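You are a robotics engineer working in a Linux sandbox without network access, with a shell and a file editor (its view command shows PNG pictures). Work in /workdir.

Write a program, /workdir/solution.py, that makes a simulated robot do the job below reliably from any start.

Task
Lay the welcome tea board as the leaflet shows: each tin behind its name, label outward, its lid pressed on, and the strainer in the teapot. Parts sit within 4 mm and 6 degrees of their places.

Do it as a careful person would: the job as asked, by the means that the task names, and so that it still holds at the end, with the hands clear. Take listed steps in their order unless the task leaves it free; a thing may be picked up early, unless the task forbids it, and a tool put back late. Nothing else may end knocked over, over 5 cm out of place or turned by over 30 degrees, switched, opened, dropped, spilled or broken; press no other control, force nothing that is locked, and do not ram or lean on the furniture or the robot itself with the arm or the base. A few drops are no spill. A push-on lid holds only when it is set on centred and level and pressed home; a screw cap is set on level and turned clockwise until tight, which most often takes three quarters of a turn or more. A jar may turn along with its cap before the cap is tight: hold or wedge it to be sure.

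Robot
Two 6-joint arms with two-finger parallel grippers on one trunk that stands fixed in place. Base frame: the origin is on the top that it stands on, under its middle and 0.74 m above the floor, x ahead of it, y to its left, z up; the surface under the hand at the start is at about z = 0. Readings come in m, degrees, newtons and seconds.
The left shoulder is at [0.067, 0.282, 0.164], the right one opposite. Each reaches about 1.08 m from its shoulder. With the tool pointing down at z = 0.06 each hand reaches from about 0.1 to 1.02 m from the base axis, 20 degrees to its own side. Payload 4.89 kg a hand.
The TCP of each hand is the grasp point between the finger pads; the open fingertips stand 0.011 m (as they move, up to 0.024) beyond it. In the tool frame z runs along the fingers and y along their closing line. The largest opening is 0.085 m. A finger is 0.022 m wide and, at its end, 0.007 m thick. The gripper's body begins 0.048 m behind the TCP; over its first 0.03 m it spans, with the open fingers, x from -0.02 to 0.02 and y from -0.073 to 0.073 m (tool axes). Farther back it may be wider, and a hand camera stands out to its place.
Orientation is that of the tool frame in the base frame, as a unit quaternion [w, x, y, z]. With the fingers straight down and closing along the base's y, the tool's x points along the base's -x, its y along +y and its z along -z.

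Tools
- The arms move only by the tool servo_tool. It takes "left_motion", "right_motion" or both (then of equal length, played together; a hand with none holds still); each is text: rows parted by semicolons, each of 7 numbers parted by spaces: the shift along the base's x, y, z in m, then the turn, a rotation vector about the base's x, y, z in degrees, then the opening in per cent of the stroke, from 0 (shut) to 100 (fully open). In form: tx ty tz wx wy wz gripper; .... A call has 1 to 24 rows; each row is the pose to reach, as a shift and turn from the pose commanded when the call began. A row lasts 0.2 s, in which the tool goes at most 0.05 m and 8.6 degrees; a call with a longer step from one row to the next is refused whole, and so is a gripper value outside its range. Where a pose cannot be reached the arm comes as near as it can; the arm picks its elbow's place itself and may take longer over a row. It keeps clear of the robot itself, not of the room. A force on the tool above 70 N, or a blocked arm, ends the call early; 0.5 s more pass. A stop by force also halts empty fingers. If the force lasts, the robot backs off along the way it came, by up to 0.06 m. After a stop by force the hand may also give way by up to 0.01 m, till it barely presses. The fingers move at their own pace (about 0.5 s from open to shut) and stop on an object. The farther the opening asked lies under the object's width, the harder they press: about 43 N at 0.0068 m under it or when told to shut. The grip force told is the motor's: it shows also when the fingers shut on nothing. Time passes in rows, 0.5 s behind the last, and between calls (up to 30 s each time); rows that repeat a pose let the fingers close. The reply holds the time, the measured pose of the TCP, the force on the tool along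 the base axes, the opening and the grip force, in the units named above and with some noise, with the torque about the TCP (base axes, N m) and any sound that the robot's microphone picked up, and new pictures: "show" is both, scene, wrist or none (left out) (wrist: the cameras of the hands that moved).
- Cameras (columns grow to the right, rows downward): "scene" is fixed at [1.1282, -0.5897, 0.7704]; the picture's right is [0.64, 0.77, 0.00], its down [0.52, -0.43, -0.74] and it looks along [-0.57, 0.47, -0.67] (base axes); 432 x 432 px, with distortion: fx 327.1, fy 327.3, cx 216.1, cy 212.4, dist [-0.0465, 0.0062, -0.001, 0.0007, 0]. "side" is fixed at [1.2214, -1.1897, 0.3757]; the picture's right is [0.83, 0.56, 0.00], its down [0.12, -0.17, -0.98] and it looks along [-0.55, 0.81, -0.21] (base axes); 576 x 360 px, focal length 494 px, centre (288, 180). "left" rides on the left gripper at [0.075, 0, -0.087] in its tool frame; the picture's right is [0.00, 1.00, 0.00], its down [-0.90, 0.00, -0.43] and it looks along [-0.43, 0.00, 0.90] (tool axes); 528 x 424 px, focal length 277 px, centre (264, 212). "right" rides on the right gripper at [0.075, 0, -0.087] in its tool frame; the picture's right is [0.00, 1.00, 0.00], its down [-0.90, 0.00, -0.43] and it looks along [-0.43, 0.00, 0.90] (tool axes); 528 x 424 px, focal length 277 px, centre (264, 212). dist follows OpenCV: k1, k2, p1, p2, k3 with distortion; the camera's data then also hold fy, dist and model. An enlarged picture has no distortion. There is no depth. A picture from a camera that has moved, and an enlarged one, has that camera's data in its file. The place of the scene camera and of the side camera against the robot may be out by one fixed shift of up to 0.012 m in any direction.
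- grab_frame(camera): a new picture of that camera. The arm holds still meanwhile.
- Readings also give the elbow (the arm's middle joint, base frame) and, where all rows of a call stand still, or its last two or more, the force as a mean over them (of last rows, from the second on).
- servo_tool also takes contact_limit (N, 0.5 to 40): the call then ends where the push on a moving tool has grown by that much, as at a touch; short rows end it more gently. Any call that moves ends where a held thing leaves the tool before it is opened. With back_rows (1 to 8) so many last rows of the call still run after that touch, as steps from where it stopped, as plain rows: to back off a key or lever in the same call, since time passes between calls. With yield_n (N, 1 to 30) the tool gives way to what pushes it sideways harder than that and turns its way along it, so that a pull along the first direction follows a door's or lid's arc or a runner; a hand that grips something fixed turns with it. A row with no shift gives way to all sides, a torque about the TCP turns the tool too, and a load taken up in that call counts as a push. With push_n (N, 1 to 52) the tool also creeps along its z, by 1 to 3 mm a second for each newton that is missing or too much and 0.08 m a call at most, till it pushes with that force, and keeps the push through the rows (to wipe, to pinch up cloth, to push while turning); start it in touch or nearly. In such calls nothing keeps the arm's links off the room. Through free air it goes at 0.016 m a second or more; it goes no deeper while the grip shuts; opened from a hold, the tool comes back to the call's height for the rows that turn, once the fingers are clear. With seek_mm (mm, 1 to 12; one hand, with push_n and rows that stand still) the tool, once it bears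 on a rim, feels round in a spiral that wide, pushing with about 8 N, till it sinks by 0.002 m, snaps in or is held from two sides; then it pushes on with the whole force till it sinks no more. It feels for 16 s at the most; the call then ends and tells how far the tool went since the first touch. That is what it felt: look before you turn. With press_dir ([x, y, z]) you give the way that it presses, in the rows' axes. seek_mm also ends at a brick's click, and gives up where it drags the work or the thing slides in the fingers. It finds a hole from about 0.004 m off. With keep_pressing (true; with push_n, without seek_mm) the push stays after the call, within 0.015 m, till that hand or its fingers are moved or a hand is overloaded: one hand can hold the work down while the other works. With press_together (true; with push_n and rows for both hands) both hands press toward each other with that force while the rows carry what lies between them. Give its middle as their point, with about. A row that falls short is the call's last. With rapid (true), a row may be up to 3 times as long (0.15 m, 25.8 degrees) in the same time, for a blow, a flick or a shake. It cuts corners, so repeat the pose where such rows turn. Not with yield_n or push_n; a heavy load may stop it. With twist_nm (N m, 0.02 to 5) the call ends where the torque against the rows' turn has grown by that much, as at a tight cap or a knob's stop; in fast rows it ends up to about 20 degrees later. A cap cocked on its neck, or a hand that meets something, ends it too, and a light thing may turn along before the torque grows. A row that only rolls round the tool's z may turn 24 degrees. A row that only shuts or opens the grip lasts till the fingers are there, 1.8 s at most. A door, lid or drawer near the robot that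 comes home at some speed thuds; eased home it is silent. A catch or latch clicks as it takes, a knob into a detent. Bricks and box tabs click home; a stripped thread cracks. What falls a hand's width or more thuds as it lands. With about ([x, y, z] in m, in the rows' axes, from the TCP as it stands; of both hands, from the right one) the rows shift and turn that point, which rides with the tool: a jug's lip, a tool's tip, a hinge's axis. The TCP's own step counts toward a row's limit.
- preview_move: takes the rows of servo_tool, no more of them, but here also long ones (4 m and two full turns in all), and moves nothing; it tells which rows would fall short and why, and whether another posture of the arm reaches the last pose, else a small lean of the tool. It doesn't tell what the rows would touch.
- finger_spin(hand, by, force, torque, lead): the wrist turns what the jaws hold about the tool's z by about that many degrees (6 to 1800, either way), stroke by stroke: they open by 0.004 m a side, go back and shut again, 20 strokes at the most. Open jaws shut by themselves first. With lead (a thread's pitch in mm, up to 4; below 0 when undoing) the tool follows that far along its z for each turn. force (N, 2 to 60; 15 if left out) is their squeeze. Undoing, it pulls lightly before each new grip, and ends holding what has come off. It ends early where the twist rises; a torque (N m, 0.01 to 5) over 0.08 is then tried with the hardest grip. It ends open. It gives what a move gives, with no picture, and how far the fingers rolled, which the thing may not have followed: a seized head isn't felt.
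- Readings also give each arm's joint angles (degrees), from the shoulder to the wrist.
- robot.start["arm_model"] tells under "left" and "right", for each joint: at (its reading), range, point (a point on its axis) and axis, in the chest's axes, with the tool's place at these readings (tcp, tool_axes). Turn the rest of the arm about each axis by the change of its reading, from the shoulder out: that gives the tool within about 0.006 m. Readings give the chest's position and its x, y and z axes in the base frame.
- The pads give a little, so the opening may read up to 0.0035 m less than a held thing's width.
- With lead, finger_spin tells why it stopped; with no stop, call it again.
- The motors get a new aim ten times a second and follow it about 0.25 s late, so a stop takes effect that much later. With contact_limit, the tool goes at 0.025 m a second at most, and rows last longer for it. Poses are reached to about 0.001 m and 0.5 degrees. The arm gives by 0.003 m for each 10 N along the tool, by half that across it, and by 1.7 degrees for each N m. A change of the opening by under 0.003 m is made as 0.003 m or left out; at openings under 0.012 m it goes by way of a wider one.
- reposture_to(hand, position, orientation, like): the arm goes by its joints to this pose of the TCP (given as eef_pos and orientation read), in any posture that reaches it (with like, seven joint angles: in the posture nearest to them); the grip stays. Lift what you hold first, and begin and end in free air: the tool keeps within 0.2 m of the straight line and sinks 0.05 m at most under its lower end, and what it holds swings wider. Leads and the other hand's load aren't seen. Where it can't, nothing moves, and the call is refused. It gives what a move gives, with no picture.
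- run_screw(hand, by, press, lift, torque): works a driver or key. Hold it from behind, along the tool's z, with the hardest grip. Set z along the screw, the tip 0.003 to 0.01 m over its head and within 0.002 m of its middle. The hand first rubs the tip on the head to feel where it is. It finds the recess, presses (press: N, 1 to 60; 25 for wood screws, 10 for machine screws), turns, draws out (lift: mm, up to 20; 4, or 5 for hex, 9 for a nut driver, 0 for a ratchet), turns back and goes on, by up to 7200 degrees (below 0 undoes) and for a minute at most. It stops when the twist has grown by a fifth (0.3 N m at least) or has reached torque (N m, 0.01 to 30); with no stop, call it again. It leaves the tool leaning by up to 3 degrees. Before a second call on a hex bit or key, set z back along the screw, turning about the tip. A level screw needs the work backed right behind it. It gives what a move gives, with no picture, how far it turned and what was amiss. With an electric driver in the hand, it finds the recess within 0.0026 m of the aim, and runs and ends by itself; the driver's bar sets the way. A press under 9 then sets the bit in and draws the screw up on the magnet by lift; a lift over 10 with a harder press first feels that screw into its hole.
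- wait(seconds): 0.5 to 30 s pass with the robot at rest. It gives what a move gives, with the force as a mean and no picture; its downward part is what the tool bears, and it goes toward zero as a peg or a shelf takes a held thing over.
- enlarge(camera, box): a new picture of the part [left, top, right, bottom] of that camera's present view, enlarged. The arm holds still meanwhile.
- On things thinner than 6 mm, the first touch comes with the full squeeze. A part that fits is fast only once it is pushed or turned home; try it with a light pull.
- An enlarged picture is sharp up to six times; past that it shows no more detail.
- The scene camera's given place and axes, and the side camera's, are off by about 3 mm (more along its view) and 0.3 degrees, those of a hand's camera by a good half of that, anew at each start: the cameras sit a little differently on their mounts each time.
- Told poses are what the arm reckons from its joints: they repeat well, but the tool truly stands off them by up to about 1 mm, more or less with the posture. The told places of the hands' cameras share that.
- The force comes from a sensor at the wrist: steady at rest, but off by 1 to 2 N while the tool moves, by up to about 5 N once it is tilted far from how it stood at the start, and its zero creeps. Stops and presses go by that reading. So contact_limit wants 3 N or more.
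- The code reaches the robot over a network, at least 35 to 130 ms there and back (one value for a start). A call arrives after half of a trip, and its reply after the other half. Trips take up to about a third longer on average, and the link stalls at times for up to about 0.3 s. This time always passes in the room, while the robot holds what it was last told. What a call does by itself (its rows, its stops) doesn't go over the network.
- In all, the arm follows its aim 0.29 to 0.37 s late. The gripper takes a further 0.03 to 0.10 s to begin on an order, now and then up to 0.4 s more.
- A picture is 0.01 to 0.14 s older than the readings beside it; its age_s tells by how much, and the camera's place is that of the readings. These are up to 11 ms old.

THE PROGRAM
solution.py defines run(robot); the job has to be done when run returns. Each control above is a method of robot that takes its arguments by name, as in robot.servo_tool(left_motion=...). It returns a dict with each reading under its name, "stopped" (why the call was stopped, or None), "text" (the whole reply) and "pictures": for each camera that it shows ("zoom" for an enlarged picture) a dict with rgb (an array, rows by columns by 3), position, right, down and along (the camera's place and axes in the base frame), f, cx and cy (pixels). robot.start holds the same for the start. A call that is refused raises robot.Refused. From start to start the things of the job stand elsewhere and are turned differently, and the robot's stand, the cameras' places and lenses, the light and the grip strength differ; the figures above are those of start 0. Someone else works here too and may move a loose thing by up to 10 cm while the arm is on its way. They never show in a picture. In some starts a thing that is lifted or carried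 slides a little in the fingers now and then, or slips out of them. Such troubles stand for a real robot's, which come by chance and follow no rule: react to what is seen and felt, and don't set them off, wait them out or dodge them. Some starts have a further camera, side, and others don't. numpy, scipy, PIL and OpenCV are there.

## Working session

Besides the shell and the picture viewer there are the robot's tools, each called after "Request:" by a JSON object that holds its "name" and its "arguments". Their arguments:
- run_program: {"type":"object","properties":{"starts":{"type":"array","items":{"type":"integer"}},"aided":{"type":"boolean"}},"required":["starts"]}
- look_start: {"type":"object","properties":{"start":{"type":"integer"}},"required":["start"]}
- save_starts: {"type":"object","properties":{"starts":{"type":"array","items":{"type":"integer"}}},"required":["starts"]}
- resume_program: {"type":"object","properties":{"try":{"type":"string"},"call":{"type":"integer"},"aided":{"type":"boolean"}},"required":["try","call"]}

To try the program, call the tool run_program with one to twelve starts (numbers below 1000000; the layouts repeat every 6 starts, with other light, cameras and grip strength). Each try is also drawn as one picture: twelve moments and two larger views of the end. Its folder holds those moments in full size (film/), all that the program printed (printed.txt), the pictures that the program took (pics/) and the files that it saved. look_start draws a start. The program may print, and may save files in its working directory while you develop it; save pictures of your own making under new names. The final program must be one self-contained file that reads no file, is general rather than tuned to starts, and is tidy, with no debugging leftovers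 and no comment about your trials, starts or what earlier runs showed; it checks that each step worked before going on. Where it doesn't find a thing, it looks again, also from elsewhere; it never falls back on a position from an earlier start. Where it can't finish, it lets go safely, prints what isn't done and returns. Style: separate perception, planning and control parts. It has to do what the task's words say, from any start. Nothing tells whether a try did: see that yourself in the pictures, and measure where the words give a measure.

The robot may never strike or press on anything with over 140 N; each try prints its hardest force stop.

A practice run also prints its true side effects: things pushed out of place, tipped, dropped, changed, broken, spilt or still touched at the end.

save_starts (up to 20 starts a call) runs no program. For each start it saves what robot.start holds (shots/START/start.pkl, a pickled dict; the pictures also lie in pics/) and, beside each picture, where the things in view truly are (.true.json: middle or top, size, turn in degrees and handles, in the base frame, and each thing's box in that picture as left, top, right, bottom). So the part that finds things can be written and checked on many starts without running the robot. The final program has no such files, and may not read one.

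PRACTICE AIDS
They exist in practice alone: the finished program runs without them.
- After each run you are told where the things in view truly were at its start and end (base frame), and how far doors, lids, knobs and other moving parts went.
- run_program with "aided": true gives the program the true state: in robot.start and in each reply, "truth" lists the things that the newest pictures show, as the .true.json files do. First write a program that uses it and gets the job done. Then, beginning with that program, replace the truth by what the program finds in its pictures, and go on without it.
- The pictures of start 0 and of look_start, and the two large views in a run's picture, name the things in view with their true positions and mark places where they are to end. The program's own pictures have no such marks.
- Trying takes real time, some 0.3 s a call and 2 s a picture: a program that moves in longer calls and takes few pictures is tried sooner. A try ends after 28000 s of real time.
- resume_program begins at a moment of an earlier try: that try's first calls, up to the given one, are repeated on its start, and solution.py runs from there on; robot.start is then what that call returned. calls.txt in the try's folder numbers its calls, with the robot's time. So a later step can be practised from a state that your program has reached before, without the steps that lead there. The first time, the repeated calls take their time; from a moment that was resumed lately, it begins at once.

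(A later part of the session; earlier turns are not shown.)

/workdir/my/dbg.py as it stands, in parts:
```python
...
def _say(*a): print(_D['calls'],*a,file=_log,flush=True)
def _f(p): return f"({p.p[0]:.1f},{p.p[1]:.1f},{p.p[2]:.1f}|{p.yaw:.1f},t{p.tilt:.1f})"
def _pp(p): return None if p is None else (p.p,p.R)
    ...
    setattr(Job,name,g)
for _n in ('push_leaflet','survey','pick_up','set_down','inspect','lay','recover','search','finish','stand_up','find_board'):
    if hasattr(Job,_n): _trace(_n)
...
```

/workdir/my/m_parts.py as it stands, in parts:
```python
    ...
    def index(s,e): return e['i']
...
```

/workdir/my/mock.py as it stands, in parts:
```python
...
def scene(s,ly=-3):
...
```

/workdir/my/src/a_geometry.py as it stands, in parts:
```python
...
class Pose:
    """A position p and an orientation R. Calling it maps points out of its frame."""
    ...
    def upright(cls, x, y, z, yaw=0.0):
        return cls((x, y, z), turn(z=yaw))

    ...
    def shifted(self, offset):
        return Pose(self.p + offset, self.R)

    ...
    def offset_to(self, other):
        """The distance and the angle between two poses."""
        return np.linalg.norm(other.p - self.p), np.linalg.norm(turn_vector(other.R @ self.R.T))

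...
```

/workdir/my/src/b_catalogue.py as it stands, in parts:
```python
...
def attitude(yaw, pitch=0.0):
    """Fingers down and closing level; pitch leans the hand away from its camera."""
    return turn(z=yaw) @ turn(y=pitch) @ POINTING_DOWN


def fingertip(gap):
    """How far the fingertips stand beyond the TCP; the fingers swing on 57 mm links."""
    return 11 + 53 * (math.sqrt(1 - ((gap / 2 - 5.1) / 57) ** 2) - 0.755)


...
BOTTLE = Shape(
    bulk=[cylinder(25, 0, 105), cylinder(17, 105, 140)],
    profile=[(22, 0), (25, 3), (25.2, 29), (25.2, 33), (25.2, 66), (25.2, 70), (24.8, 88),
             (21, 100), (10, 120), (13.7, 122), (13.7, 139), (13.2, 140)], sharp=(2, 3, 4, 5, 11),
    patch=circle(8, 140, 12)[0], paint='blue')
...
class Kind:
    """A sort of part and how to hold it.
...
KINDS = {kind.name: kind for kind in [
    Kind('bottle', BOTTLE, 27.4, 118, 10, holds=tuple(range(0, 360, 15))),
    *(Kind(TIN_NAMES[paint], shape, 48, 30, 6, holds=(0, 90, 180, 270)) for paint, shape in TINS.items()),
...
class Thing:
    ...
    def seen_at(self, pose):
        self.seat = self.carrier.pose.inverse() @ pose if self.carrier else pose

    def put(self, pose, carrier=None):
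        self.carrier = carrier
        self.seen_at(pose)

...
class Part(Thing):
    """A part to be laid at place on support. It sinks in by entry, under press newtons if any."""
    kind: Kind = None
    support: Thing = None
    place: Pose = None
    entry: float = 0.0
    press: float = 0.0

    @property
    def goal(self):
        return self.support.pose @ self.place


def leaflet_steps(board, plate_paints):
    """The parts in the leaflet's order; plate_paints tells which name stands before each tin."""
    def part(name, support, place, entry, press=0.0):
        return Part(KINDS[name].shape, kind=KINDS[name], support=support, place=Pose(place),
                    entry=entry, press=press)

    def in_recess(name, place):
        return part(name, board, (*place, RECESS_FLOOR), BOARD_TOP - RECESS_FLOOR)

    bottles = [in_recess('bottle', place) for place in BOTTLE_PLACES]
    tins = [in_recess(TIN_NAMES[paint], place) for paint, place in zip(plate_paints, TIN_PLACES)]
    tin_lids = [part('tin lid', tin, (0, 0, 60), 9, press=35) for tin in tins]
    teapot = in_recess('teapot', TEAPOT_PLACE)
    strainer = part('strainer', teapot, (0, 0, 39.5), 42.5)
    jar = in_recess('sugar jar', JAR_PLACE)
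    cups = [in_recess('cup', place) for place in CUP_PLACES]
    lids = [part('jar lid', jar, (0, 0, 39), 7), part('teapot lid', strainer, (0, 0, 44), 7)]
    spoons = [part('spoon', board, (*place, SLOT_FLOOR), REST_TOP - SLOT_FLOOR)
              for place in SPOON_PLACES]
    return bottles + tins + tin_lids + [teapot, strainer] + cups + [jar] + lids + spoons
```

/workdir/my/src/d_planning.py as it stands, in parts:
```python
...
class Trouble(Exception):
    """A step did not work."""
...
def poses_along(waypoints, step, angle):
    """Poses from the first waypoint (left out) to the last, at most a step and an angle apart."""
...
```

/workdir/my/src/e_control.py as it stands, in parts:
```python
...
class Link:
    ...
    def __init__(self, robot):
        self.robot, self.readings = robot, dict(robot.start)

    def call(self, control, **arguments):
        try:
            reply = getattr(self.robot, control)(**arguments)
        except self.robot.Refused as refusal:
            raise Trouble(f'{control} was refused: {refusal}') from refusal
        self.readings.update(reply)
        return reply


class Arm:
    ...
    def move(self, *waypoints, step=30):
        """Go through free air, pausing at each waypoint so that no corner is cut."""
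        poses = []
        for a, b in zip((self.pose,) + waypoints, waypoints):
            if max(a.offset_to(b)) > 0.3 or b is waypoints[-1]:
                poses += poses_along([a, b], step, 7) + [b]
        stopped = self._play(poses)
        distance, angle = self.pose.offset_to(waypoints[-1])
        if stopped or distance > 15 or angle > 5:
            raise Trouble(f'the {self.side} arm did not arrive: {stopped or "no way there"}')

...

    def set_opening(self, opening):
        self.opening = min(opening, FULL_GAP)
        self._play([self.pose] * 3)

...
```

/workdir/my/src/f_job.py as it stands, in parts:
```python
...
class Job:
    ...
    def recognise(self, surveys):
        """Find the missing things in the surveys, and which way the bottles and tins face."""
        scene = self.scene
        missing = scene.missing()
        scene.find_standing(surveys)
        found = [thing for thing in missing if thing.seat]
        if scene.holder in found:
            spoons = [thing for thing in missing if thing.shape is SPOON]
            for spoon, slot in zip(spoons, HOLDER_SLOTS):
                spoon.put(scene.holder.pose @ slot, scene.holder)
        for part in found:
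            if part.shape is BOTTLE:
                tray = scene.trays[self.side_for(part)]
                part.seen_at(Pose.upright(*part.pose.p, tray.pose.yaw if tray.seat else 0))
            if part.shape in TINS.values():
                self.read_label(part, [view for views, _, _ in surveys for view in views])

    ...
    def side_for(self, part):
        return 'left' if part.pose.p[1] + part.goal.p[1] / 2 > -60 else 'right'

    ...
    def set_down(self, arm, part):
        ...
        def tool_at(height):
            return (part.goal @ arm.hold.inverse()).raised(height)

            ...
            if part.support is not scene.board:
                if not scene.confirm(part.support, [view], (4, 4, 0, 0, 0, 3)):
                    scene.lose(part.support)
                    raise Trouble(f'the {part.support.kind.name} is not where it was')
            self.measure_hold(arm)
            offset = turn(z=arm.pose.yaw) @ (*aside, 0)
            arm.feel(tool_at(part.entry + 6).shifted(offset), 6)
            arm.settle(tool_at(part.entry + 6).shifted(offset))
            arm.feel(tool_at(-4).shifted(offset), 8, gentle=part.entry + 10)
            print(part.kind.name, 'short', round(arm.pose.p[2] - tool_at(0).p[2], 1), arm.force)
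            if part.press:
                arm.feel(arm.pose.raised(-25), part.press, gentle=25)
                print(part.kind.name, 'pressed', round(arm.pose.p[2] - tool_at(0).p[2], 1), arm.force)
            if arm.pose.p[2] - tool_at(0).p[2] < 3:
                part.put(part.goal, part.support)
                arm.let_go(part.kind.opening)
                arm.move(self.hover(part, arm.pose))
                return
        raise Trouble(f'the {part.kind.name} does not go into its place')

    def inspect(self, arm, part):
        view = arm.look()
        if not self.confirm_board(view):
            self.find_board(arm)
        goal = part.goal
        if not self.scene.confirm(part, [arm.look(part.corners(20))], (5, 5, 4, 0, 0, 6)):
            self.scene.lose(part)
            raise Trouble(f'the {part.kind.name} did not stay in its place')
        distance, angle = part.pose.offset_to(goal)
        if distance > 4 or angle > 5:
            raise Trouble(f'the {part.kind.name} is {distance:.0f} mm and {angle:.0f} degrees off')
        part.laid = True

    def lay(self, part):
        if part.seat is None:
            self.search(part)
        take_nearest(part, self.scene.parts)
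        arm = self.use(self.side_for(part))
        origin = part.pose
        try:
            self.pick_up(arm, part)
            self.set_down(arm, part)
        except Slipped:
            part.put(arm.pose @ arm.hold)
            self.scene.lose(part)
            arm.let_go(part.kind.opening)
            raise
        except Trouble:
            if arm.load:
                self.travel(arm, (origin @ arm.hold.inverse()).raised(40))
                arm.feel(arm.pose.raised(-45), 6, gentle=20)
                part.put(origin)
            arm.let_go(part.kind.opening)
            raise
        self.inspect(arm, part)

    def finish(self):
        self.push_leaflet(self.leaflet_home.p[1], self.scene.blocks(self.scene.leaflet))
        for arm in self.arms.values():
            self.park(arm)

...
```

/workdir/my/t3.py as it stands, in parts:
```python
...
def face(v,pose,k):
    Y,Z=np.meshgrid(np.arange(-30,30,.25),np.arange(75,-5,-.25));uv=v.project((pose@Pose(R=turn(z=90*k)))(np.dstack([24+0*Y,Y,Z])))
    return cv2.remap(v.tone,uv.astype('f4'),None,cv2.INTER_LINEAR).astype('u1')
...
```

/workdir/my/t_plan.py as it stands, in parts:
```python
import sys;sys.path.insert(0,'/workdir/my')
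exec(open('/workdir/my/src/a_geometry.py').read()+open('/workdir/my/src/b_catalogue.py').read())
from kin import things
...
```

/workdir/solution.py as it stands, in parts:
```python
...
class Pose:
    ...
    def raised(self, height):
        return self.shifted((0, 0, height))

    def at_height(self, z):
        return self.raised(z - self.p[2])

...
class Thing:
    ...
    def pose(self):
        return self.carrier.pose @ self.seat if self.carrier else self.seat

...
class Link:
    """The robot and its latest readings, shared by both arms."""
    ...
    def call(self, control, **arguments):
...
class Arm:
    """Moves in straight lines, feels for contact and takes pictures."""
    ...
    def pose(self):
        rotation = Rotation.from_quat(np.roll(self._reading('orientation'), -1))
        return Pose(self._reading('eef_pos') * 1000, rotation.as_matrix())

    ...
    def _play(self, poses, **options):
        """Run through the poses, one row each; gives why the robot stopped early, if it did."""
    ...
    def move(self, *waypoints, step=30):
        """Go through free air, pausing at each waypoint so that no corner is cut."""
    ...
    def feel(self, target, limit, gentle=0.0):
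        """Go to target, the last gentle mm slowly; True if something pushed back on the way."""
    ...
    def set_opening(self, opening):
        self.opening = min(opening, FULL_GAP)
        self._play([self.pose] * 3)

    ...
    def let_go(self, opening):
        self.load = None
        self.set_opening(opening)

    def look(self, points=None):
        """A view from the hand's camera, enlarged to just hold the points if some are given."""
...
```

View /workdir/runs/013_start18/film.png

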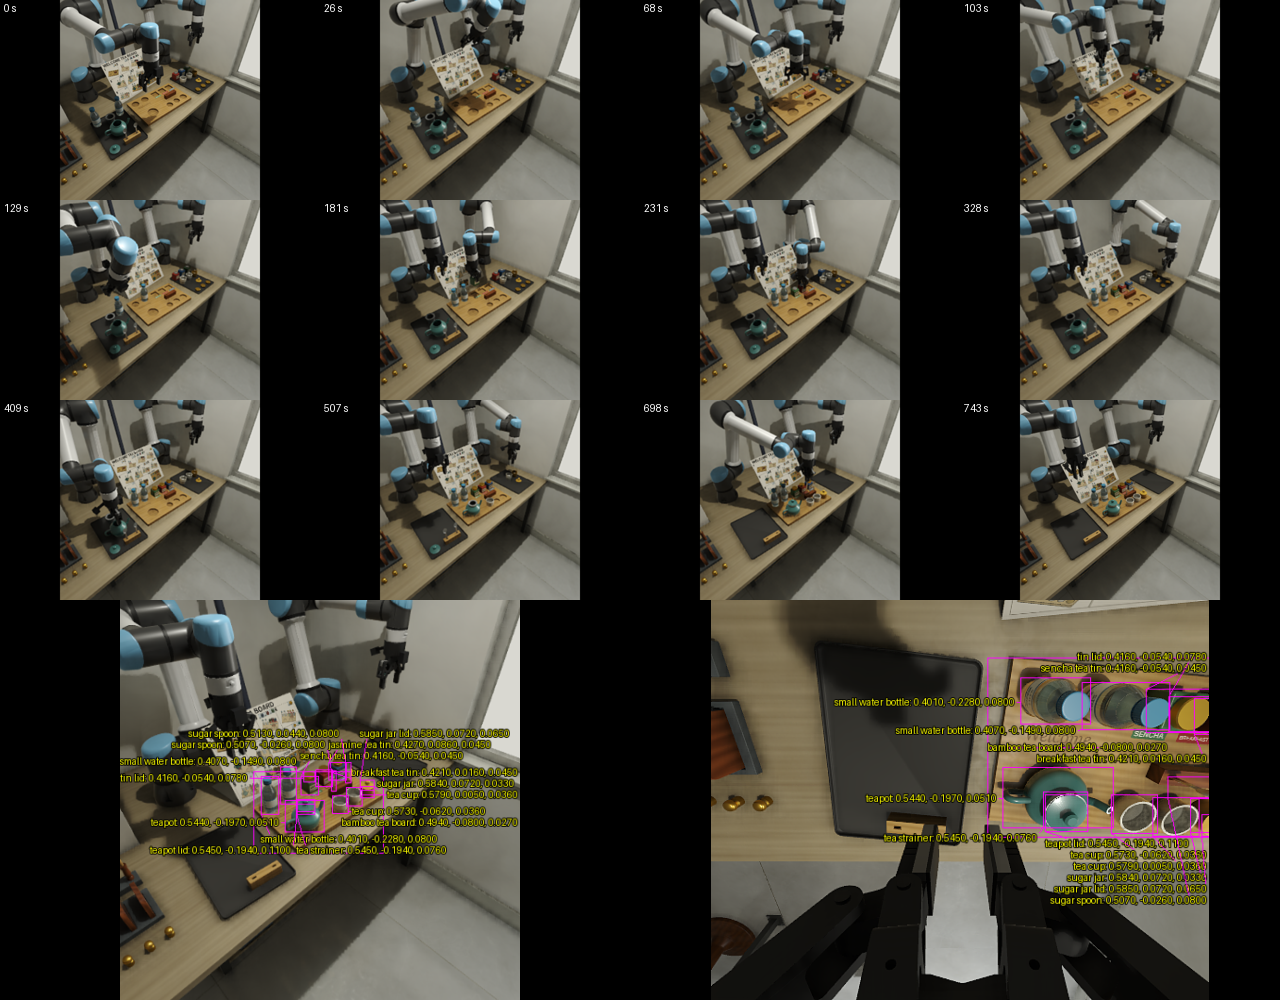

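```bash
cd /workdir/my; cat > x1.py <<'EOF'

def run(robot):
    link=Link(robot);arm=Arm(link,'left');arm.opening=0
    def rep(tag,r=None):
        r=link.readings
        print(tag,'z %.1f'%arm.pose.p[2],arm.force,'gap %.1f'%arm.gap,[l for l in r['text'].split('\n') if 'heard' in l],[ (t['centre'],t['tilt'],t['foot_top_z']) for t in r.get('truth',[]) if t['name']=='tin lid'], {k:v for k,v in r.items() if 'sound' in k or 'heard' in k})
    rep('start');print(list(link.readings))
    link.call('wait',seconds=1);rep('wait')
    arm.let_go(48);rep('open')
    p=arm.pose;arm.move(p.raised(30));arm.look();rep('up')
    arm.set_opening(14);arm.feel(p.raised(5),3,gentle=20);rep('touch')
    for n in (6,10,14,18,24,30,36):
        link.call('servo_tool',left_motion='; '.join(['0 0 0 0 0 0 %.1f'%(1400/85)]*5),push_n=n);rep(f'push {n}')
    print(link.readings['text'])
    arm.move(p.raised(30));arm.look();rep('up')
EOF
cat src/[a-e]_*.py x1.py > ../solution.py
```

```text
(no output)
```

Request:
{"name": "resume_program", "arguments": {"try": "013_start18", "call": 162, "aided": true}}

```text
start 18: the program crashed; ended at 341 s after 14 calls; force stops 0; side effects: none; picture: runs/014_start18/film.png
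truly, at the start (base frame, m): bamboo tea board middle [0.494, -0.08, 0.027], turned 85.0 degrees; small water bottle middle [0.373, -0.503, 0.076], turned 84.0 degrees; small water bottle middle [0.389, -0.348, 0.076], turned 84.0 degrees; sencha tea tin middle [0.377, 0.391, 0.041], turned 89.0 degrees; breakfast tea tin middle [0.374, 0.235, 0.041], turned 89.0 degrees; jasmine tea tin middle [0.375, 0.313, 0.041], turned 89.0 degrees; teapot middle [0.517, -0.442, 0.047], turned 84.0 degrees; tea strainer middle [0.413, -0.429, 0.032], turned 84.0 degrees; teapot lid middle [0.599, -0.523, 0.022], turned 84.0 degrees; tea cup middle [0.456, 0.233, 0.032], turned 89.0 degrees; tea cup middle [0.457, 0.314, 0.032], turned 89.0 degrees; sugar jar middle [0.459, 0.393, 0.029], turned 89.0 degrees; sugar jar lid middle [0.537, 0.348, 0.022], turned 89.0 degrees; sugar spoon middle [0.604, -0.446, 0.064], turned 84.0 degrees; sugar spoon middle [0.611, -0.382, 0.064], turned 84.0 degrees; tin lid middle [0.605, 0.235, 0.013], turned 179.0 degrees
truly, at the end (base frame, m): bamboo tea board middle [0.494, -0.08, 0.027], turned 85.0 degrees; small water bottle middle [0.407, -0.149, 0.08], turned 86.0 degrees; small water bottle middle [0.401, -0.228, 0.08], turned 85.0 degrees; sencha tea tin middle [0.416, -0.054, 0.045], turned 85.0 degrees; breakfast tea tin middle [0.421, 0.016, 0.045], turned 86.0 degrees; jasmine tea tin middle [0.427, 0.086, 0.045], turned 86.0 degrees; teapot middle [0.517, -0.442, 0.047], turned 84.0 degrees; tea strainer middle [0.413, -0.429, 0.032], turned 84.0 degrees; teapot lid middle [0.599, -0.523, 0.022], turned 84.0 degrees; tea cup middle [0.456, 0.233, 0.032], turned 89.0 degrees; tea cup middle [0.457, 0.314, 0.032], turned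 89.0 degrees; sugar jar middle [0.459, 0.393, 0.029], turned 89.0 degrees; sugar jar lid middle [0.537, 0.348, 0.022], turned 89.0 degrees; sugar spoon middle [0.604, -0.446, 0.064], turned 84.0 degrees; sugar spoon middle [0.611, -0.382, 0.064], turned 84.0 degrees; tin lid middle [0.417, -0.055, 0.078], turned -172.0 degrees
ap 48.6 ['heard: snap'] [([0.416, -0.054, 0.078], 0, [0.071, 0.085])] {'heard': 'snap'}
up z 128.9 [-0.3  0.2 -0.2] gap 48.6 [] [([0.416, -0.054, 0.078], 0, [0.071, 0.085])] {'heard': 'snap'}
touch z 109.2 [-0.2  0.1  1.5] gap 14.1 [] [([0.416, -0.054, 0.078], 0, [0.071, 0.085])] {'heard': 'snap'}
push 6 z 109.1 [-1.   1.3  7.7] gap 14.1 [] [([0.416, -0.054, 0.078], 0, [0.071, 0.085])] {'heard': 'snap'}
push 10 z 109.1 [-1.9  1.5 10.1] gap 14.1 [] [([0.416, -0.054, 0.078], 0, [0.071, 0.085])] {'heard': 'snap'}
push 14 z 109.1 [-2.2  2.5 12.6] gap 14.1 [] [([0.416, -0.054, 0.078], 0, [0.071, 0.085])] {'heard': 'snap'}
push 18 z 109.0 [-1.6  1.9 16.7] gap 14.1 [] [([0.416, -0.054, 0.078], 0, [0.071, 0.085])] {'heard': 'snap'}
push 24 z 108.8 [-3.2  2.7 24. ] gap 14.4 [] [([0.417, -0.055, 0.078], 0, [0.071, 0.085])] {'heard': 'snap'}
push 30 z 108.7 [-3.5  3.3 28.1] gap 14.8 [] [([0.417, -0.055, 0.078], 0, [0.071, 0.085])] {'heard': 'snap'}
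push 36 z 108.7 [-6.9  6.8 36.2] gap 12.2 [] [([0.417, -0.055, 0.078], 0, [0.071, 0.085])] {'heard': 'snap'}
time: 339.0
left_eef_pos: [0.4155, -0.055, 0.1087]
left_orientation: [0.002, -0.349, 0.937, -0.001]
left_ft_force: [-6.9, 6.8, 36.2]
left_mean force: [-5.94, 5.6, 35.33]
left_wrist_torque: [0.2, 0.26, 0.02]
left_finger_gap: 0.0122
left_gripper_force: 8.2
left_joint angles: [40.2, 20.3, 0.0, 102.4, 122.9, 90.1, 80.9]
left_elbow: [0.1679, 0.3188, 0.5629]
right_eef_pos: [0.45, -0.34, 0.3301]
right_orientation: [-0.001, 0.0, 1.0, 0.002]
right_ft_force: [0.5, -0.5, 1.0]
right_mean force: [0.54, -0.32, 0.76]
right_wrist_torque: [0.09, 0.08, 0.02]
right_finger_gap: 0.0471
right_gripper_force: 0.0
right_joint angles: [-8.2, -15.9, 0.0, 106.0, 90.0, 89.8, -8.2]
right_elbow: [-0.0541, -0.396, 0.573]
left joints allow a turn about the tool's z of: [250.0, -90.0]
chest position: [-0.0003, -0.0001, 0.1641]
chest axes: [[1.0, 0.0, 0.0005], [0.0, 1.0, -0.0001], [-0.0005, 0.0001, 1.0]]
Traceback (most recent call last):
  File "solution.py", line 1288, in run
    arm.move(p.raised(30));arm.look();rep('up')
    ~~~~~~~~^^^^^^^^^^^^^^
  File "solution.py", line 1231, in move
    raise Trouble(f'the {self.side} arm did not arrive: {stopped or "no way there"}')
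<run_path>.Trouble: the left arm did not arrive: no way there
```

```bash
cd /workdir/my; head -5 ../runs/014_start18/printed.txt | cut -c1-900; cat ../runs/014_start18/calls.txt | tail -16; python3 - <<'EOF'
import re
# full text of a contact stop, from the last run's debug log
print([l for l in open('/workdir/runs/013_start18/dbg.txt') if 'snap' in l])
EOF
```

```text
start z 98.9 [0.  0.1 1.8] gap 39.5 [] [([0.416, -0.054, 0.078], 0, [0.071, 0.085])] {}
['stopped', 'text', 'time', 'left_eef_pos', 'left_orientation', 'left_ft_force', 'left_wrist_torque', 'left_finger_gap', 'left_gripper_force', 'left_joint angles', 'left_elbow', 'right_eef_pos', 'right_orientation', 'right_ft_force', 'right_wrist_torque', 'right_finger_gap', 'right_gripper_force', 'right_joint angles', 'right_elbow', "left joints allow a turn about the tool's z of", 'chest position', 'chest axes', 'stopped in row 14 (left hand)', 'truth', 'pictures', 'arm_model']
wait z 98.9 [-0.3  0.3  1.3] gap 39.5 [] [([0.416, -0.054, 0.078], 0, [0.071, 0.085])] {}
open z 98.9 [-0.3  0.2  0.9] gap 48.6 ['heard: snap'] [([0.416, -0.054, 0.078], 0, [0.071, 0.085])] {'heard': 'snap'}
up z 128.9 [-0.3  0.2 -0.2] gap 48.6 [] [([0.416, -0.054, 0.078], 0, [0.071, 0.085])] {'heard': 'snap'}
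161 312.4 s servo_tool
162 316.0 s servo_tool
163 317.6 s wait
164 319.2 s servo_tool
165 320.4 s servo_tool
166 320.6 s grab_frame
167 322.2 s servo_tool
168 325.5 s servo_tool
169 327.3 s servo_tool
170 329.1 s servo_tool
171 331.0 s servo_tool
172 332.8 s servo_tool
173 334.7 s servo_tool
174 336.5 s servo_tool
175 339.0 s servo_tool
176 340.9 s servo_tool
['164   *  | heard: snap\n', '184   *  | heard: snap\n', "204   * stopped in row 12 (left hand): the force on the tool changed by as much as was asked; the commanded pose now lies on the row's line, as far along as t | heard: snap\n"]
```

```bash
cd /workdir/my; cat > x1.py <<'EOF'

def run(robot):
    link=Link(robot);arm=Arm(link,'left');arm.opening=0
    def rep(tag,r=None):
        r=link.readings
        print(tag,'z %.1f'%arm.pose.p[2],arm.force,'gap %.1f'%arm.gap,r.pop('heard',None),[ (t['centre'],t['tilt']) for t in r.get('truth',[]) if t['name']=='tin lid'])
    p=arm.pose.at_height(98.9)
    for h in (10,7,5,3.5,2.2): arm.move(p.raised(h),step=2);rep(f'h {h}')
    arm.let_go(48);rep('open')
    arm.move(p.raised(30));arm.look();rep('up')
    arm.set_opening(14);arm.move(p.raised(13.5));rep('near')
    for n in (2,4,6,8,10,12,15,18,24,30):
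        link.call('servo_tool',left_motion='; '.join(['0 0 0 0 0 0 %.1f'%(1400/85)]*8),push_n=n);rep(f'push {n}')
    arm._play([p.raised(40)]*2);rep('up');arm.look();rep('up')
EOF
cat src/[a-e]_*.py x1.py > ../solution.py
```

```text
(no output)
```

Request:
{"name": "resume_program", "arguments": {"try": "013_start18", "call": 161, "aided": true}}

```text
start 18: the program ran to its end; ended at 351 s after 22 calls; force stops 0; side effects: none; picture: runs/015_start18/film.png
truly, at the start (base frame, m): bamboo tea board middle [0.494, -0.08, 0.027], turned 85.0 degrees; small water bottle middle [0.373, -0.503, 0.076], turned 84.0 degrees; small water bottle middle [0.389, -0.348, 0.076], turned 84.0 degrees; sencha tea tin middle [0.377, 0.391, 0.041], turned 89.0 degrees; breakfast tea tin middle [0.374, 0.235, 0.041], turned 89.0 degrees; jasmine tea tin middle [0.375, 0.313, 0.041], turned 89.0 degrees; teapot middle [0.517, -0.442, 0.047], turned 84.0 degrees; tea strainer middle [0.413, -0.429, 0.032], turned 84.0 degrees; teapot lid middle [0.599, -0.523, 0.022], turned 84.0 degrees; tea cup middle [0.456, 0.233, 0.032], turned 89.0 degrees; tea cup middle [0.457, 0.314, 0.032], turned 89.0 degrees; sugar jar middle [0.459, 0.393, 0.029], turned 89.0 degrees; sugar jar lid middle [0.537, 0.348, 0.022], turned 89.0 degrees; sugar spoon middle [0.604, -0.446, 0.064], turned 84.0 degrees; sugar spoon middle [0.611, -0.382, 0.064], turned 84.0 degrees; tin lid middle [0.605, 0.235, 0.013], turned 179.0 degrees
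truly, at the end (base frame, m): bamboo tea board middle [0.494, -0.08, 0.027], turned 85.0 degrees; small water bottle middle [0.407, -0.149, 0.08], turned 86.0 degrees; small water bottle middle [0.401, -0.228, 0.08], turned 85.0 degrees; sencha tea tin middle [0.416, -0.054, 0.045], turned 85.0 degrees; breakfast tea tin middle [0.421, 0.016, 0.045], turned 86.0 degrees; jasmine tea tin middle [0.427, 0.086, 0.045], turned 86.0 degrees; teapot middle [0.517, -0.442, 0.047], turned 84.0 degrees; tea strainer middle [0.413, -0.429, 0.032], turned 84.0 degrees; teapot lid middle [0.599, -0.523, 0.022], turned 84.0 degrees; tea cup middle [0.456, 0.233, 0.032], turned 89.0 degrees; tea cup middle [0.457, 0.314, 0.032], turned 89.0 degrees; sugar jar middle [0.459, 0.393, 0.029], turned 89.0 degrees; sugar jar lid middle [0.537, 0.348, 0.022], turned 89.0 degrees; sugar spoon middle [0.604, -0.446, 0.064], turned 84.0 degrees; sugar spoon middle [0.611, -0.382, 0.064], turned 84.0 degrees; tin lid middle [0.416, -0.054, 0.077], turned -172.0 degrees
h 10 z 109.4 [-0.3  0.7  0.1] gap 39.5 None [([0.416, -0.054, 0.088], 0)]
h 7 z 105.4 [-0.5  0.4  0.2] gap 39.5 None [([0.416, -0.054, 0.085], 0)]
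h 5 z 104.4 [-0.2  0.5  0.3] gap 39.5 None [([0.416, -0.054, 0.083], 0)]
h 3.5 z 102.2 [-0.2  0.4  0.7] gap 39.5 None [([0.416, -0.054, 0.081], 0)]
h 2.2 z 101.2 [-0.3  0.3  0.6] gap 39.5 None [([0.416, -0.054, 0.08], 0)]
open z 101.2 [-0.2  0.2  0.5] gap 48.6 None [([0.416, -0.054, 0.078], 0)]
up z 129.0 [-0.5  0.4  0.2] gap 48.6 None [([0.416, -0.054, 0.078], 0)]
near z 111.9 [0.1 0.3 0.7] gap 14.1 None [([0.416, -0.054, 0.078], 0)]
push 2 z 109.1 [-0.2  0.5  1. ] gap 14.1 None [([0.416, -0.054, 0.078], 0)]
push 4 z 109.0 [-0.7  1.1  5.3] gap 14.1 None [([0.416, -0.054, 0.078], 0)]
push 6 z 109.0 [-0.4  0.9  5.5] gap 14.1 None [([0.416, -0.054, 0.078], 0)]
push 8 z 108.9 [-0.5  1.   7.7] gap 14.1 None [([0.416, -0.054, 0.078], 0)]
push 10 z 108.9 [0.1 0.4 9.5] gap 14.1 None [([0.416, -0.054, 0.078], 0)]
push 12 z 108.7 [-0.8  0.9 13.9] gap 14.1 None [([0.416, -0.054, 0.078], 0)]
push 15 z 108.7 [-1.   1.1 14.5] gap 14.1 None [([0.416, -0.054, 0.078], 0)]
push 18 z 108.5 [-2.   2.  18.7] gap 14.1 None [([0.417, -0.055, 0.078], 0)]
push 24 z 107.6 [-2.5  2.9 23.4] gap 14.4 snap [([0.416, -0.054, 0.077], 0)]
push 30 z 107.5 [-3.3  3.3 30. ] gap 14.8 None [([0.416, -0.054, 0.077], 0)]
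up z 126.4 [-0.1  0.5 -0.1] gap 14.1 None [([0.416, -0.054, 0.077], 0)]
up z 126.4 [-0.1  0.5 -0.1] gap 14.1 None [([0.416, -0.054, 0.077], 0)]
```

```bash
cd /workdir/my; ls ../runs/013_start18 ../runs/013_start18/film; python3 - <<'EOF'
p='src/e_control.py';s=open(p).read()
s=s.replace("        self.robot, self.readings = robot, dict(robot.start)\n","        self.robot, self.readings, self.sounds = robot, dict(robot.start), []\n")
s=s.replace("        self.readings.update(reply)\n","        self.readings.update(reply)\n        self.sounds.append(str(reply.get('heard', '')))\n")
s=s.replace('''        stopped = self._play(poses)
        distance, angle''','''        stopped = self._play(poses)
        if not stopped and self.pose.offset_to(waypoints[-1])[0] > 4:
            stopped = self._play(poses_along([self.pose, waypoints[-1]], step, 7) + poses[-1:])
        distance, angle''')
s=s.replace('''    def set_opening(self''','''    def press(self, force):
        """Push along the fingers for a moment, and come back."""
        start = self.pose
        self._play([start] * 8, push_n=force)
        self.move(start.raised(12))

    def set_opening(self''')
open(p,'w').write(s)

p='src/b_catalogue.py';s=open(p).read()
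s=s.replace("    Kind('bottle', BOTTLE, 27.4, 118, 10, holds=tuple(range(0, 360, 15))),","    Kind('bottle', BOTTLE, 27.4, 118, 10),")
s=s.replace("part('tin lid', tin, (0, 0, 60), 9, press=35)","part('tin lid', tin, (0, 0, 60), 9, snaps=True)")
s=s.replace("    press: float = 0.0\n","    snaps: bool = False\n").replace("def part(name, support, place, entry, press=0.0):","def part(name, support, place, entry, snaps=False):").replace("entry=entry, press=press)","entry=entry, snaps=snaps)")
s=s.replace("It sinks in by entry, under press newtons if any.","It sinks in by entry, and may have to snap on.")
open(p,'w').write(s)

p='src/f_job.py';s=open(p).read()
s=s.replace('''            if part.shape is BOTTLE:
                tray = scene.trays[self.side_for(part)]
                part.seen_at(Pose.upright(*part.pose.p, tray.pose.yaw if tray.seat else 0))
''','')
s=s.replace("Find the missing things in the surveys, and which way the bottles and tins face.","Find the missing things in the surveys, and which way the tins face.")
a=s.index("            arm.feel(tool_at(-4)");b=s.index("                part.put(part.goal, part.support)")
s=s[:a]+'''            depth = 3 if part.snaps else -8
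            arm.feel(tool_at(depth).shifted(offset), 7, gentle=part.entry + 6 - depth)
            short = arm.pose.p[2] - tool_at(max(depth, 0)).p[2]
            note(part.kind.name, 'short', round(short, 1), arm.force)
            if short < (1.5 if part.snaps else 3):
'''+s[b:]
s=s.replace('''    def lay(self, part):''','''    def press_home(self, arm, lid):
        """Press on the lid's middle with shut fingers until it is heard to snap."""
        top = lid.pose((0, 0, lid.shape.height))
        touching = Pose(top + (0, 0, fingertip(0)), attitude(arm.pose.yaw))
        arm.opening = 0.0
        arm.move(touching.raised(12))
        for force in (30, 42):
            arm.feel(touching.raised(-3), 3, gentle=15)
            arm.press(force)
            if any('snap' in sound for sound in arm.link.sounds):
                break
        arm.opening = lid.kind.opening
        arm.move(touching.raised(25))
        if not any('snap' in sound for sound in arm.link.sounds):
            raise Trouble('the tin lid was not heard to snap on')

    def lay(self, part):''')
s=s.replace('''        origin = part.pose
        try:''','''        origin = part.pose
        arm.link.sounds.clear()
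        try:''')
s=s.replace('''            raise
        self.inspect(arm, part)
''','''            raise
        self.inspect(arm, part)
        if part.snaps:
            self.press_home(arm, part)
        part.laid = True
''')
s=s.replace('''degrees off')
        part.laid = True
''','''degrees off')
''')
open(p,'w').write(s)
s=open('dbg.py').read()
s=s.replace("def _f(p)","note=lambda *a:_say('NOTE',*a)\ndef _f(p)").replace("'search',","'search','press_home',")
open('dbg.py','w').write(s)
EOF
cat > log.sh <<'EOF'
#!/bin/bash
# summary of notable events
for d in "$@"; do for f in /workdir/runs/$d*/dbg.txt; do echo "== $(basename $(dirname $f))"; grep -E "RAISE|  \* |Error|END|search|short (-[3-9]|[2-9]|[1-9][0-9])" $f | grep -v "TROUBLE\|heard: snap$" | cut -c1-190; echo "snaps $(grep -c 'heard: snap' $f)"; done; done
EOF
chmod +x log.sh; ./build.sh
```

```text
../runs/013_start18:
calls.txt
dbg.pkl
dbg.txt
film
film.png
pics
printed.txt
solution.py

../runs/013_start18/film:
00_0s.png
01_26s.png
02_68s.png
03_103s.png
04_129s.png
05_181s.png
06_231s.png
07_328s.png
08_409s.png
09_507s.png
10_698s.png
11_743s.png
1673 solution.py
```

Request:
{"name": "run_program", "arguments": {"starts": [19,20,21,22,23], "aided": true}}

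```text
start 19: the program ran to its end; ended at 727 s after 409 calls; force stops 0; side effects: welcome leaflet is still touched; picture: runs/016_start19/film.png
truly, at the start (base frame, m): bamboo tea board middle [0.424, -0.077, 0.027], turned 91.0 degrees; small water bottle middle [0.369, -0.512, 0.076], turned 82.0 degrees; small water bottle middle [0.391, -0.358, 0.076], turned 82.0 degrees; sencha tea tin middle [0.395, 0.389, 0.041], turned 83.0 degrees; breakfast tea tin middle [0.376, 0.234, 0.041], turned 83.0 degrees; jasmine tea tin middle [0.385, 0.312, 0.041], turned 83.0 degrees; teapot middle [0.515, -0.457, 0.047], turned 82.0 degrees; tea strainer middle [0.412, -0.44, 0.032], turned 82.0 degrees; teapot lid middle [0.594, -0.54, 0.022], turned 82.0 degrees; tea cup middle [0.457, 0.223, 0.032], turned 83.0 degrees; tea cup middle [0.467, 0.304, 0.032], turned 83.0 degrees; sugar jar middle [0.476, 0.382, 0.029], turned 83.0 degrees; sugar jar lid middle [0.55, 0.33, 0.022], turned 83.0 degrees; sugar spoon middle [0.602, -0.464, 0.064], turned 82.0 degrees; sugar spoon middle [0.611, -0.4, 0.064], turned 82.0 degrees; tin lid middle [0.606, 0.211, 0.013], turned 173.0 degrees
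truly, at the end (base frame, m): bamboo tea board middle [0.424, -0.077, 0.027], turned 91.0 degrees; small water bottle middle [0.347, -0.232, 0.08], turned 82.0 degrees; small water bottle middle [0.345, -0.152, 0.08], turned 82.0 degrees; sencha tea tin middle [0.345, -0.057, 0.045], turned 91.0 degrees; breakfast tea tin middle [0.344, 0.011, 0.045], turned 90.0 degrees; jasmine tea tin middle [0.343, 0.082, 0.045], turned 91.0 degrees; teapot middle [0.486, -0.188, 0.051], turned 91.0 degrees; tea strainer middle [0.486, -0.185, 0.076], turned 81.0 degrees; teapot lid middle [0.486, -0.185, 0.11], turned 82.0 degrees; tea cup middle [0.501, -0.052, 0.036], turned 83.0 degrees; tea cup middle [0.5, 0.016, 0.036], turned 83.0 degrees; sugar jar middle [0.5, 0.083, 0.033], turned 69.0 degrees; sugar jar lid middle [0.5, 0.084, 0.065], turned 83.0 degrees; sugar spoon middle [0.433, -0.022, 0.08], turned 91.0 degrees; sugar spoon middle [0.432, 0.048, 0.08], turned 91.0 degrees; tin lid middle [0.345, -0.057, 0.077], turned 171.0 degrees
not done: []

start 20: the program ran to its end; ended at 744 s after 420 calls; force stops 0; side effects: none; picture: runs/016_start20/film.png
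truly, at the start (base frame, m): bamboo tea board middle [0.466, -0.071, 0.027], turned 94.0 degrees; small water bottle middle [0.404, -0.53, 0.076], turned 93.0 degrees; small water bottle middle [0.396, -0.374, 0.076], turned 93.0 degrees; sencha tea tin middle [0.409, 0.379, 0.041], turned 85.0 degrees; breakfast tea tin middle [0.396, 0.223, 0.041], turned 85.0 degrees; jasmine tea tin middle [0.402, 0.301, 0.041], turned 85.0 degrees; teapot middle [0.537, -0.447, 0.047], turned 93.0 degrees; tea strainer middle [0.432, -0.45, 0.032], turned 93.0 degrees; teapot lid middle [0.631, -0.514, 0.022], turned 93.0 degrees; tea cup middle [0.478, 0.216, 0.032], turned 85.0 degrees; tea cup middle [0.484, 0.296, 0.032], turned 85.0 degrees; sugar jar middle [0.491, 0.375, 0.029], turned 85.0 degrees; sugar jar lid middle [0.566, 0.326, 0.022], turned 85.0 degrees; sugar spoon middle [0.623, -0.437, 0.064], turned 93.0 degrees; sugar spoon middle [0.62, -0.373, 0.064], turned 93.0 degrees; tin lid middle [0.626, 0.208, 0.013], turned 175.0 degrees
truly, at the end (base frame, m): bamboo tea board middle [0.466, -0.071, 0.027], turned 94.0 degrees; small water bottle middle [0.397, -0.232, 0.08], turned 93.0 degrees; small water bottle middle [0.39, -0.153, 0.08], turned 93.0 degrees; sencha tea tin middle [0.385, -0.058, 0.045], turned 94.0 degrees; breakfast tea tin middle [0.379, 0.012, 0.045], turned 94.0 degrees; jasmine tea tin middle [0.375, 0.082, 0.045], turned 95.0 degrees; teapot middle [0.534, -0.178, 0.051], turned 95.0 degrees; tea strainer middle [0.533, -0.175, 0.076], turned 93.0 degrees; teapot lid middle [0.533, -0.175, 0.11], turned 93.0 degrees; tea cup middle [0.541, -0.04, 0.036], turned 85.0 degrees; tea cup middle [0.536, 0.027, 0.036], turned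 85.0 degrees; sugar jar middle [0.531, 0.094, 0.033], turned 85.0 degrees; sugar jar lid middle [0.531, 0.094, 0.065], turned 85.0 degrees; sugar spoon middle [0.471, -0.015, 0.08], turned 94.0 degrees; sugar spoon middle [0.465, 0.054, 0.08], turned 94.0 degrees; tin lid middle [0.385, -0.058, 0.078], turned 177.0 degrees
the bottle is not where it was
not done: []

start 21: the program ran to its end; ended at 708 s after 390 calls; force stops 0; side effects: none; picture: runs/016_start21/film.png
truly, at the start (base frame, m): bamboo tea board middle [0.491, -0.087, 0.027], turned 93.0 degrees; small water bottle middle [0.382, -0.53, 0.076], turned 92.0 degrees; small water bottle middle [0.376, -0.374, 0.076], turned 92.0 degrees; sencha tea tin middle [0.411, 0.353, 0.041], turned 92.0 degrees; breakfast tea tin middle [0.416, 0.197, 0.041], turned 92.0 degrees; jasmine tea tin middle [0.414, 0.275, 0.041], turned 92.0 degrees; teapot middle [0.516, -0.449, 0.047], turned 92.0 degrees; tea strainer middle [0.411, -0.451, 0.032], turned 92.0 degrees; teapot lid middle [0.608, -0.517, 0.022], turned 92.0 degrees; tea cup middle [0.498, 0.198, 0.032], turned 92.0 degrees; tea cup middle [0.496, 0.279, 0.032], turned 92.0 degrees; sugar jar middle [0.493, 0.358, 0.029], turned 92.0 degrees; sugar jar lid middle [0.573, 0.318, 0.022], turned 92.0 degrees; sugar spoon middle [0.602, -0.441, 0.064], turned 92.0 degrees; sugar spoon middle [0.599, -0.377, 0.064], turned 92.0 degrees; tin lid middle [0.647, 0.208, 0.013], turned -178.0 degrees
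truly, at the end (base frame, m): bamboo tea board middle [0.491, -0.087, 0.027], turned 93.0 degrees; small water bottle middle [0.415, -0.165, 0.08], turned 92.0 degrees; small water bottle middle [0.419, -0.245, 0.08], turned 92.0 degrees; sencha tea tin middle [0.409, -0.071, 0.045], turned 92.0 degrees; breakfast tea tin middle [0.407, -0.001, 0.045], turned 92.0 degrees; jasmine tea tin middle [0.403, 0.069, 0.045], turned 94.0 degrees; teapot middle [0.556, -0.197, 0.051], turned 94.0 degrees; tea strainer middle [0.555, -0.194, 0.076], turned 93.0 degrees; teapot lid middle [0.556, -0.194, 0.11], turned 96.0 degrees; tea cup middle [0.567, -0.058, 0.036], turned 91.0 degrees; tea cup middle [0.564, 0.009, 0.036], turned 92.0 degrees; sugar jar middle [0.561, 0.077, 0.033], turned 92.0 degrees; sugar jar lid middle [0.561, 0.076, 0.065], turned 92.0 degrees; sugar spoon middle [0.496, -0.031, 0.08], turned 93.0 degrees; sugar spoon middle [0.494, 0.038, 0.08], turned 93.0 degrees; tin lid middle [0.409, -0.071, 0.077], turned 151.0 degrees
the bottle is not where it was
not done: []

start 22: the program ran to its end; ended at 698 s after 402 calls; force stops 0; side effects: none; picture: runs/016_start22/film.png
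truly, at the start (base frame, m): bamboo tea board middle [0.495, -0.074, 0.027], turned 84.0 degrees; small water bottle middle [0.406, -0.498, 0.076], turned 90.0 degrees; small water bottle middle [0.406, -0.342, 0.076], turned 90.0 degrees; sencha tea tin middle [0.374, 0.365, 0.041], turned 100.0 degrees; breakfast tea tin middle [0.4, 0.211, 0.041], turned 100.0 degrees; jasmine tea tin middle [0.387, 0.288, 0.041], turned 100.0 degrees; teapot middle [0.543, -0.423, 0.047], turned 90.0 degrees; tea strainer middle [0.438, -0.42, 0.032], turned 90.0 degrees; teapot lid middle [0.633, -0.495, 0.022], turned 90.0 degrees; tea cup middle [0.481, 0.224, 0.032], turned 100.0 degrees; tea cup middle [0.468, 0.304, 0.032], turned 100.0 degrees; sugar jar middle [0.454, 0.381, 0.029], turned 100.0 degrees; sugar jar lid middle [0.539, 0.352, 0.022], turned 100.0 degrees; sugar spoon middle [0.63, -0.418, 0.064], turned 90.0 degrees; sugar spoon middle [0.63, -0.354, 0.064], turned 90.0 degrees; tin lid middle [0.627, 0.254, 0.013], turned -170.0 degrees
truly, at the end (base frame, m): bamboo tea board middle [0.495, -0.074, 0.027], turned 84.0 degrees; small water bottle middle [0.401, -0.219, 0.08], turned 90.0 degrees; small water bottle middle [0.409, -0.14, 0.08], turned 90.0 degrees; sencha tea tin middle [0.418, -0.045, 0.045], turned 84.0 degrees; breakfast tea tin middle [0.425, 0.024, 0.045], turned 84.0 degrees; jasmine tea tin middle [0.431, 0.094, 0.045], turned 84.0 degrees; teapot middle [0.544, -0.191, 0.051], turned 85.0 degrees; tea strainer middle [0.545, -0.188, 0.076], turned 90.0 degrees; teapot lid middle [0.545, -0.188, 0.11], turned 90.0 degrees; tea cup middle [0.574, -0.057, 0.036], turned 99.0 degrees; tea cup middle [0.582, 0.01, 0.036], turned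 104.0 degrees; sugar jar middle [0.589, 0.078, 0.033], turned 99.0 degrees; sugar jar lid middle [0.589, 0.078, 0.065], turned 100.0 degrees; sugar spoon middle [0.512, -0.02, 0.08], turned 84.0 degrees; sugar spoon middle [0.517, 0.051, 0.08], turned 84.0 degrees; tin lid middle [0.418, -0.045, 0.077], turned -170.0 degrees
the cup is not where it was
not done: []

start 23: the program ran to its end; ended at 676 s after 397 calls; force stops 0; side effects: none; picture: runs/016_start23/film.png
truly, at the start (base frame, m): bamboo tea board middle [0.486, -0.08, 0.027], turned 92.0 degrees; small water bottle middle [0.407, -0.506, 0.076], turned 86.0 degrees; small water bottle middle [0.417, -0.351, 0.076], turned 86.0 degrees; sencha tea tin middle [0.406, 0.367, 0.041], turned 90.0 degrees; breakfast tea tin middle [0.406, 0.211, 0.041], turned 90.0 degrees; jasmine tea tin middle [0.406, 0.289, 0.041], turned 90.0 degrees; teapot middle [0.549, -0.44, 0.047], turned 86.0 degrees; tea strainer middle [0.444, -0.43, 0.032], turned 86.0 degrees; teapot lid middle [0.634, -0.517, 0.022], turned 86.0 degrees; tea cup middle [0.488, 0.21, 0.032], turned 90.0 degrees; tea cup middle [0.488, 0.291, 0.032], turned 90.0 degrees; sugar jar middle [0.488, 0.37, 0.029], turned 90.0 degrees; sugar jar lid middle [0.567, 0.327, 0.022], turned 90.0 degrees; sugar spoon middle [0.636, -0.44, 0.064], turned 86.0 degrees; sugar spoon middle [0.64, -0.376, 0.064], turned 86.0 degrees; tin lid middle [0.637, 0.215, 0.013], turned -180.0 degrees
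truly, at the end (base frame, m): bamboo tea board middle [0.486, -0.08, 0.027], turned 92.0 degrees; small water bottle middle [0.413, -0.238, 0.08], turned 86.0 degrees; small water bottle middle [0.409, -0.157, 0.08], turned 87.0 degrees; sencha tea tin middle [0.406, -0.063, 0.045], turned 92.0 degrees; breakfast tea tin middle [0.402, 0.008, 0.045], turned 92.0 degrees; jasmine tea tin middle [0.4, 0.077, 0.045], turned 92.0 degrees; teapot middle [0.551, -0.19, 0.051], turned 92.0 degrees; tea strainer middle [0.55, -0.187, 0.076], turned 85.0 degrees; teapot lid middle [0.55, -0.186, 0.11], turned 86.0 degrees; tea cup middle [0.563, -0.053, 0.036], turned 90.0 degrees; tea cup middle [0.56, 0.015, 0.036], turned 90.0 degrees; sugar jar middle [0.558, 0.083, 0.033], turned 90.0 degrees; sugar jar lid middle [0.558, 0.083, 0.065], turned 90.0 degrees; sugar spoon middle [0.493, -0.024, 0.08], turned 92.0 degrees; sugar spoon middle [0.49, 0.045, 0.08], turned 92.0 degrees; tin lid middle [0.406, -0.063, 0.077], turned -180.0 degrees
not done: []
```

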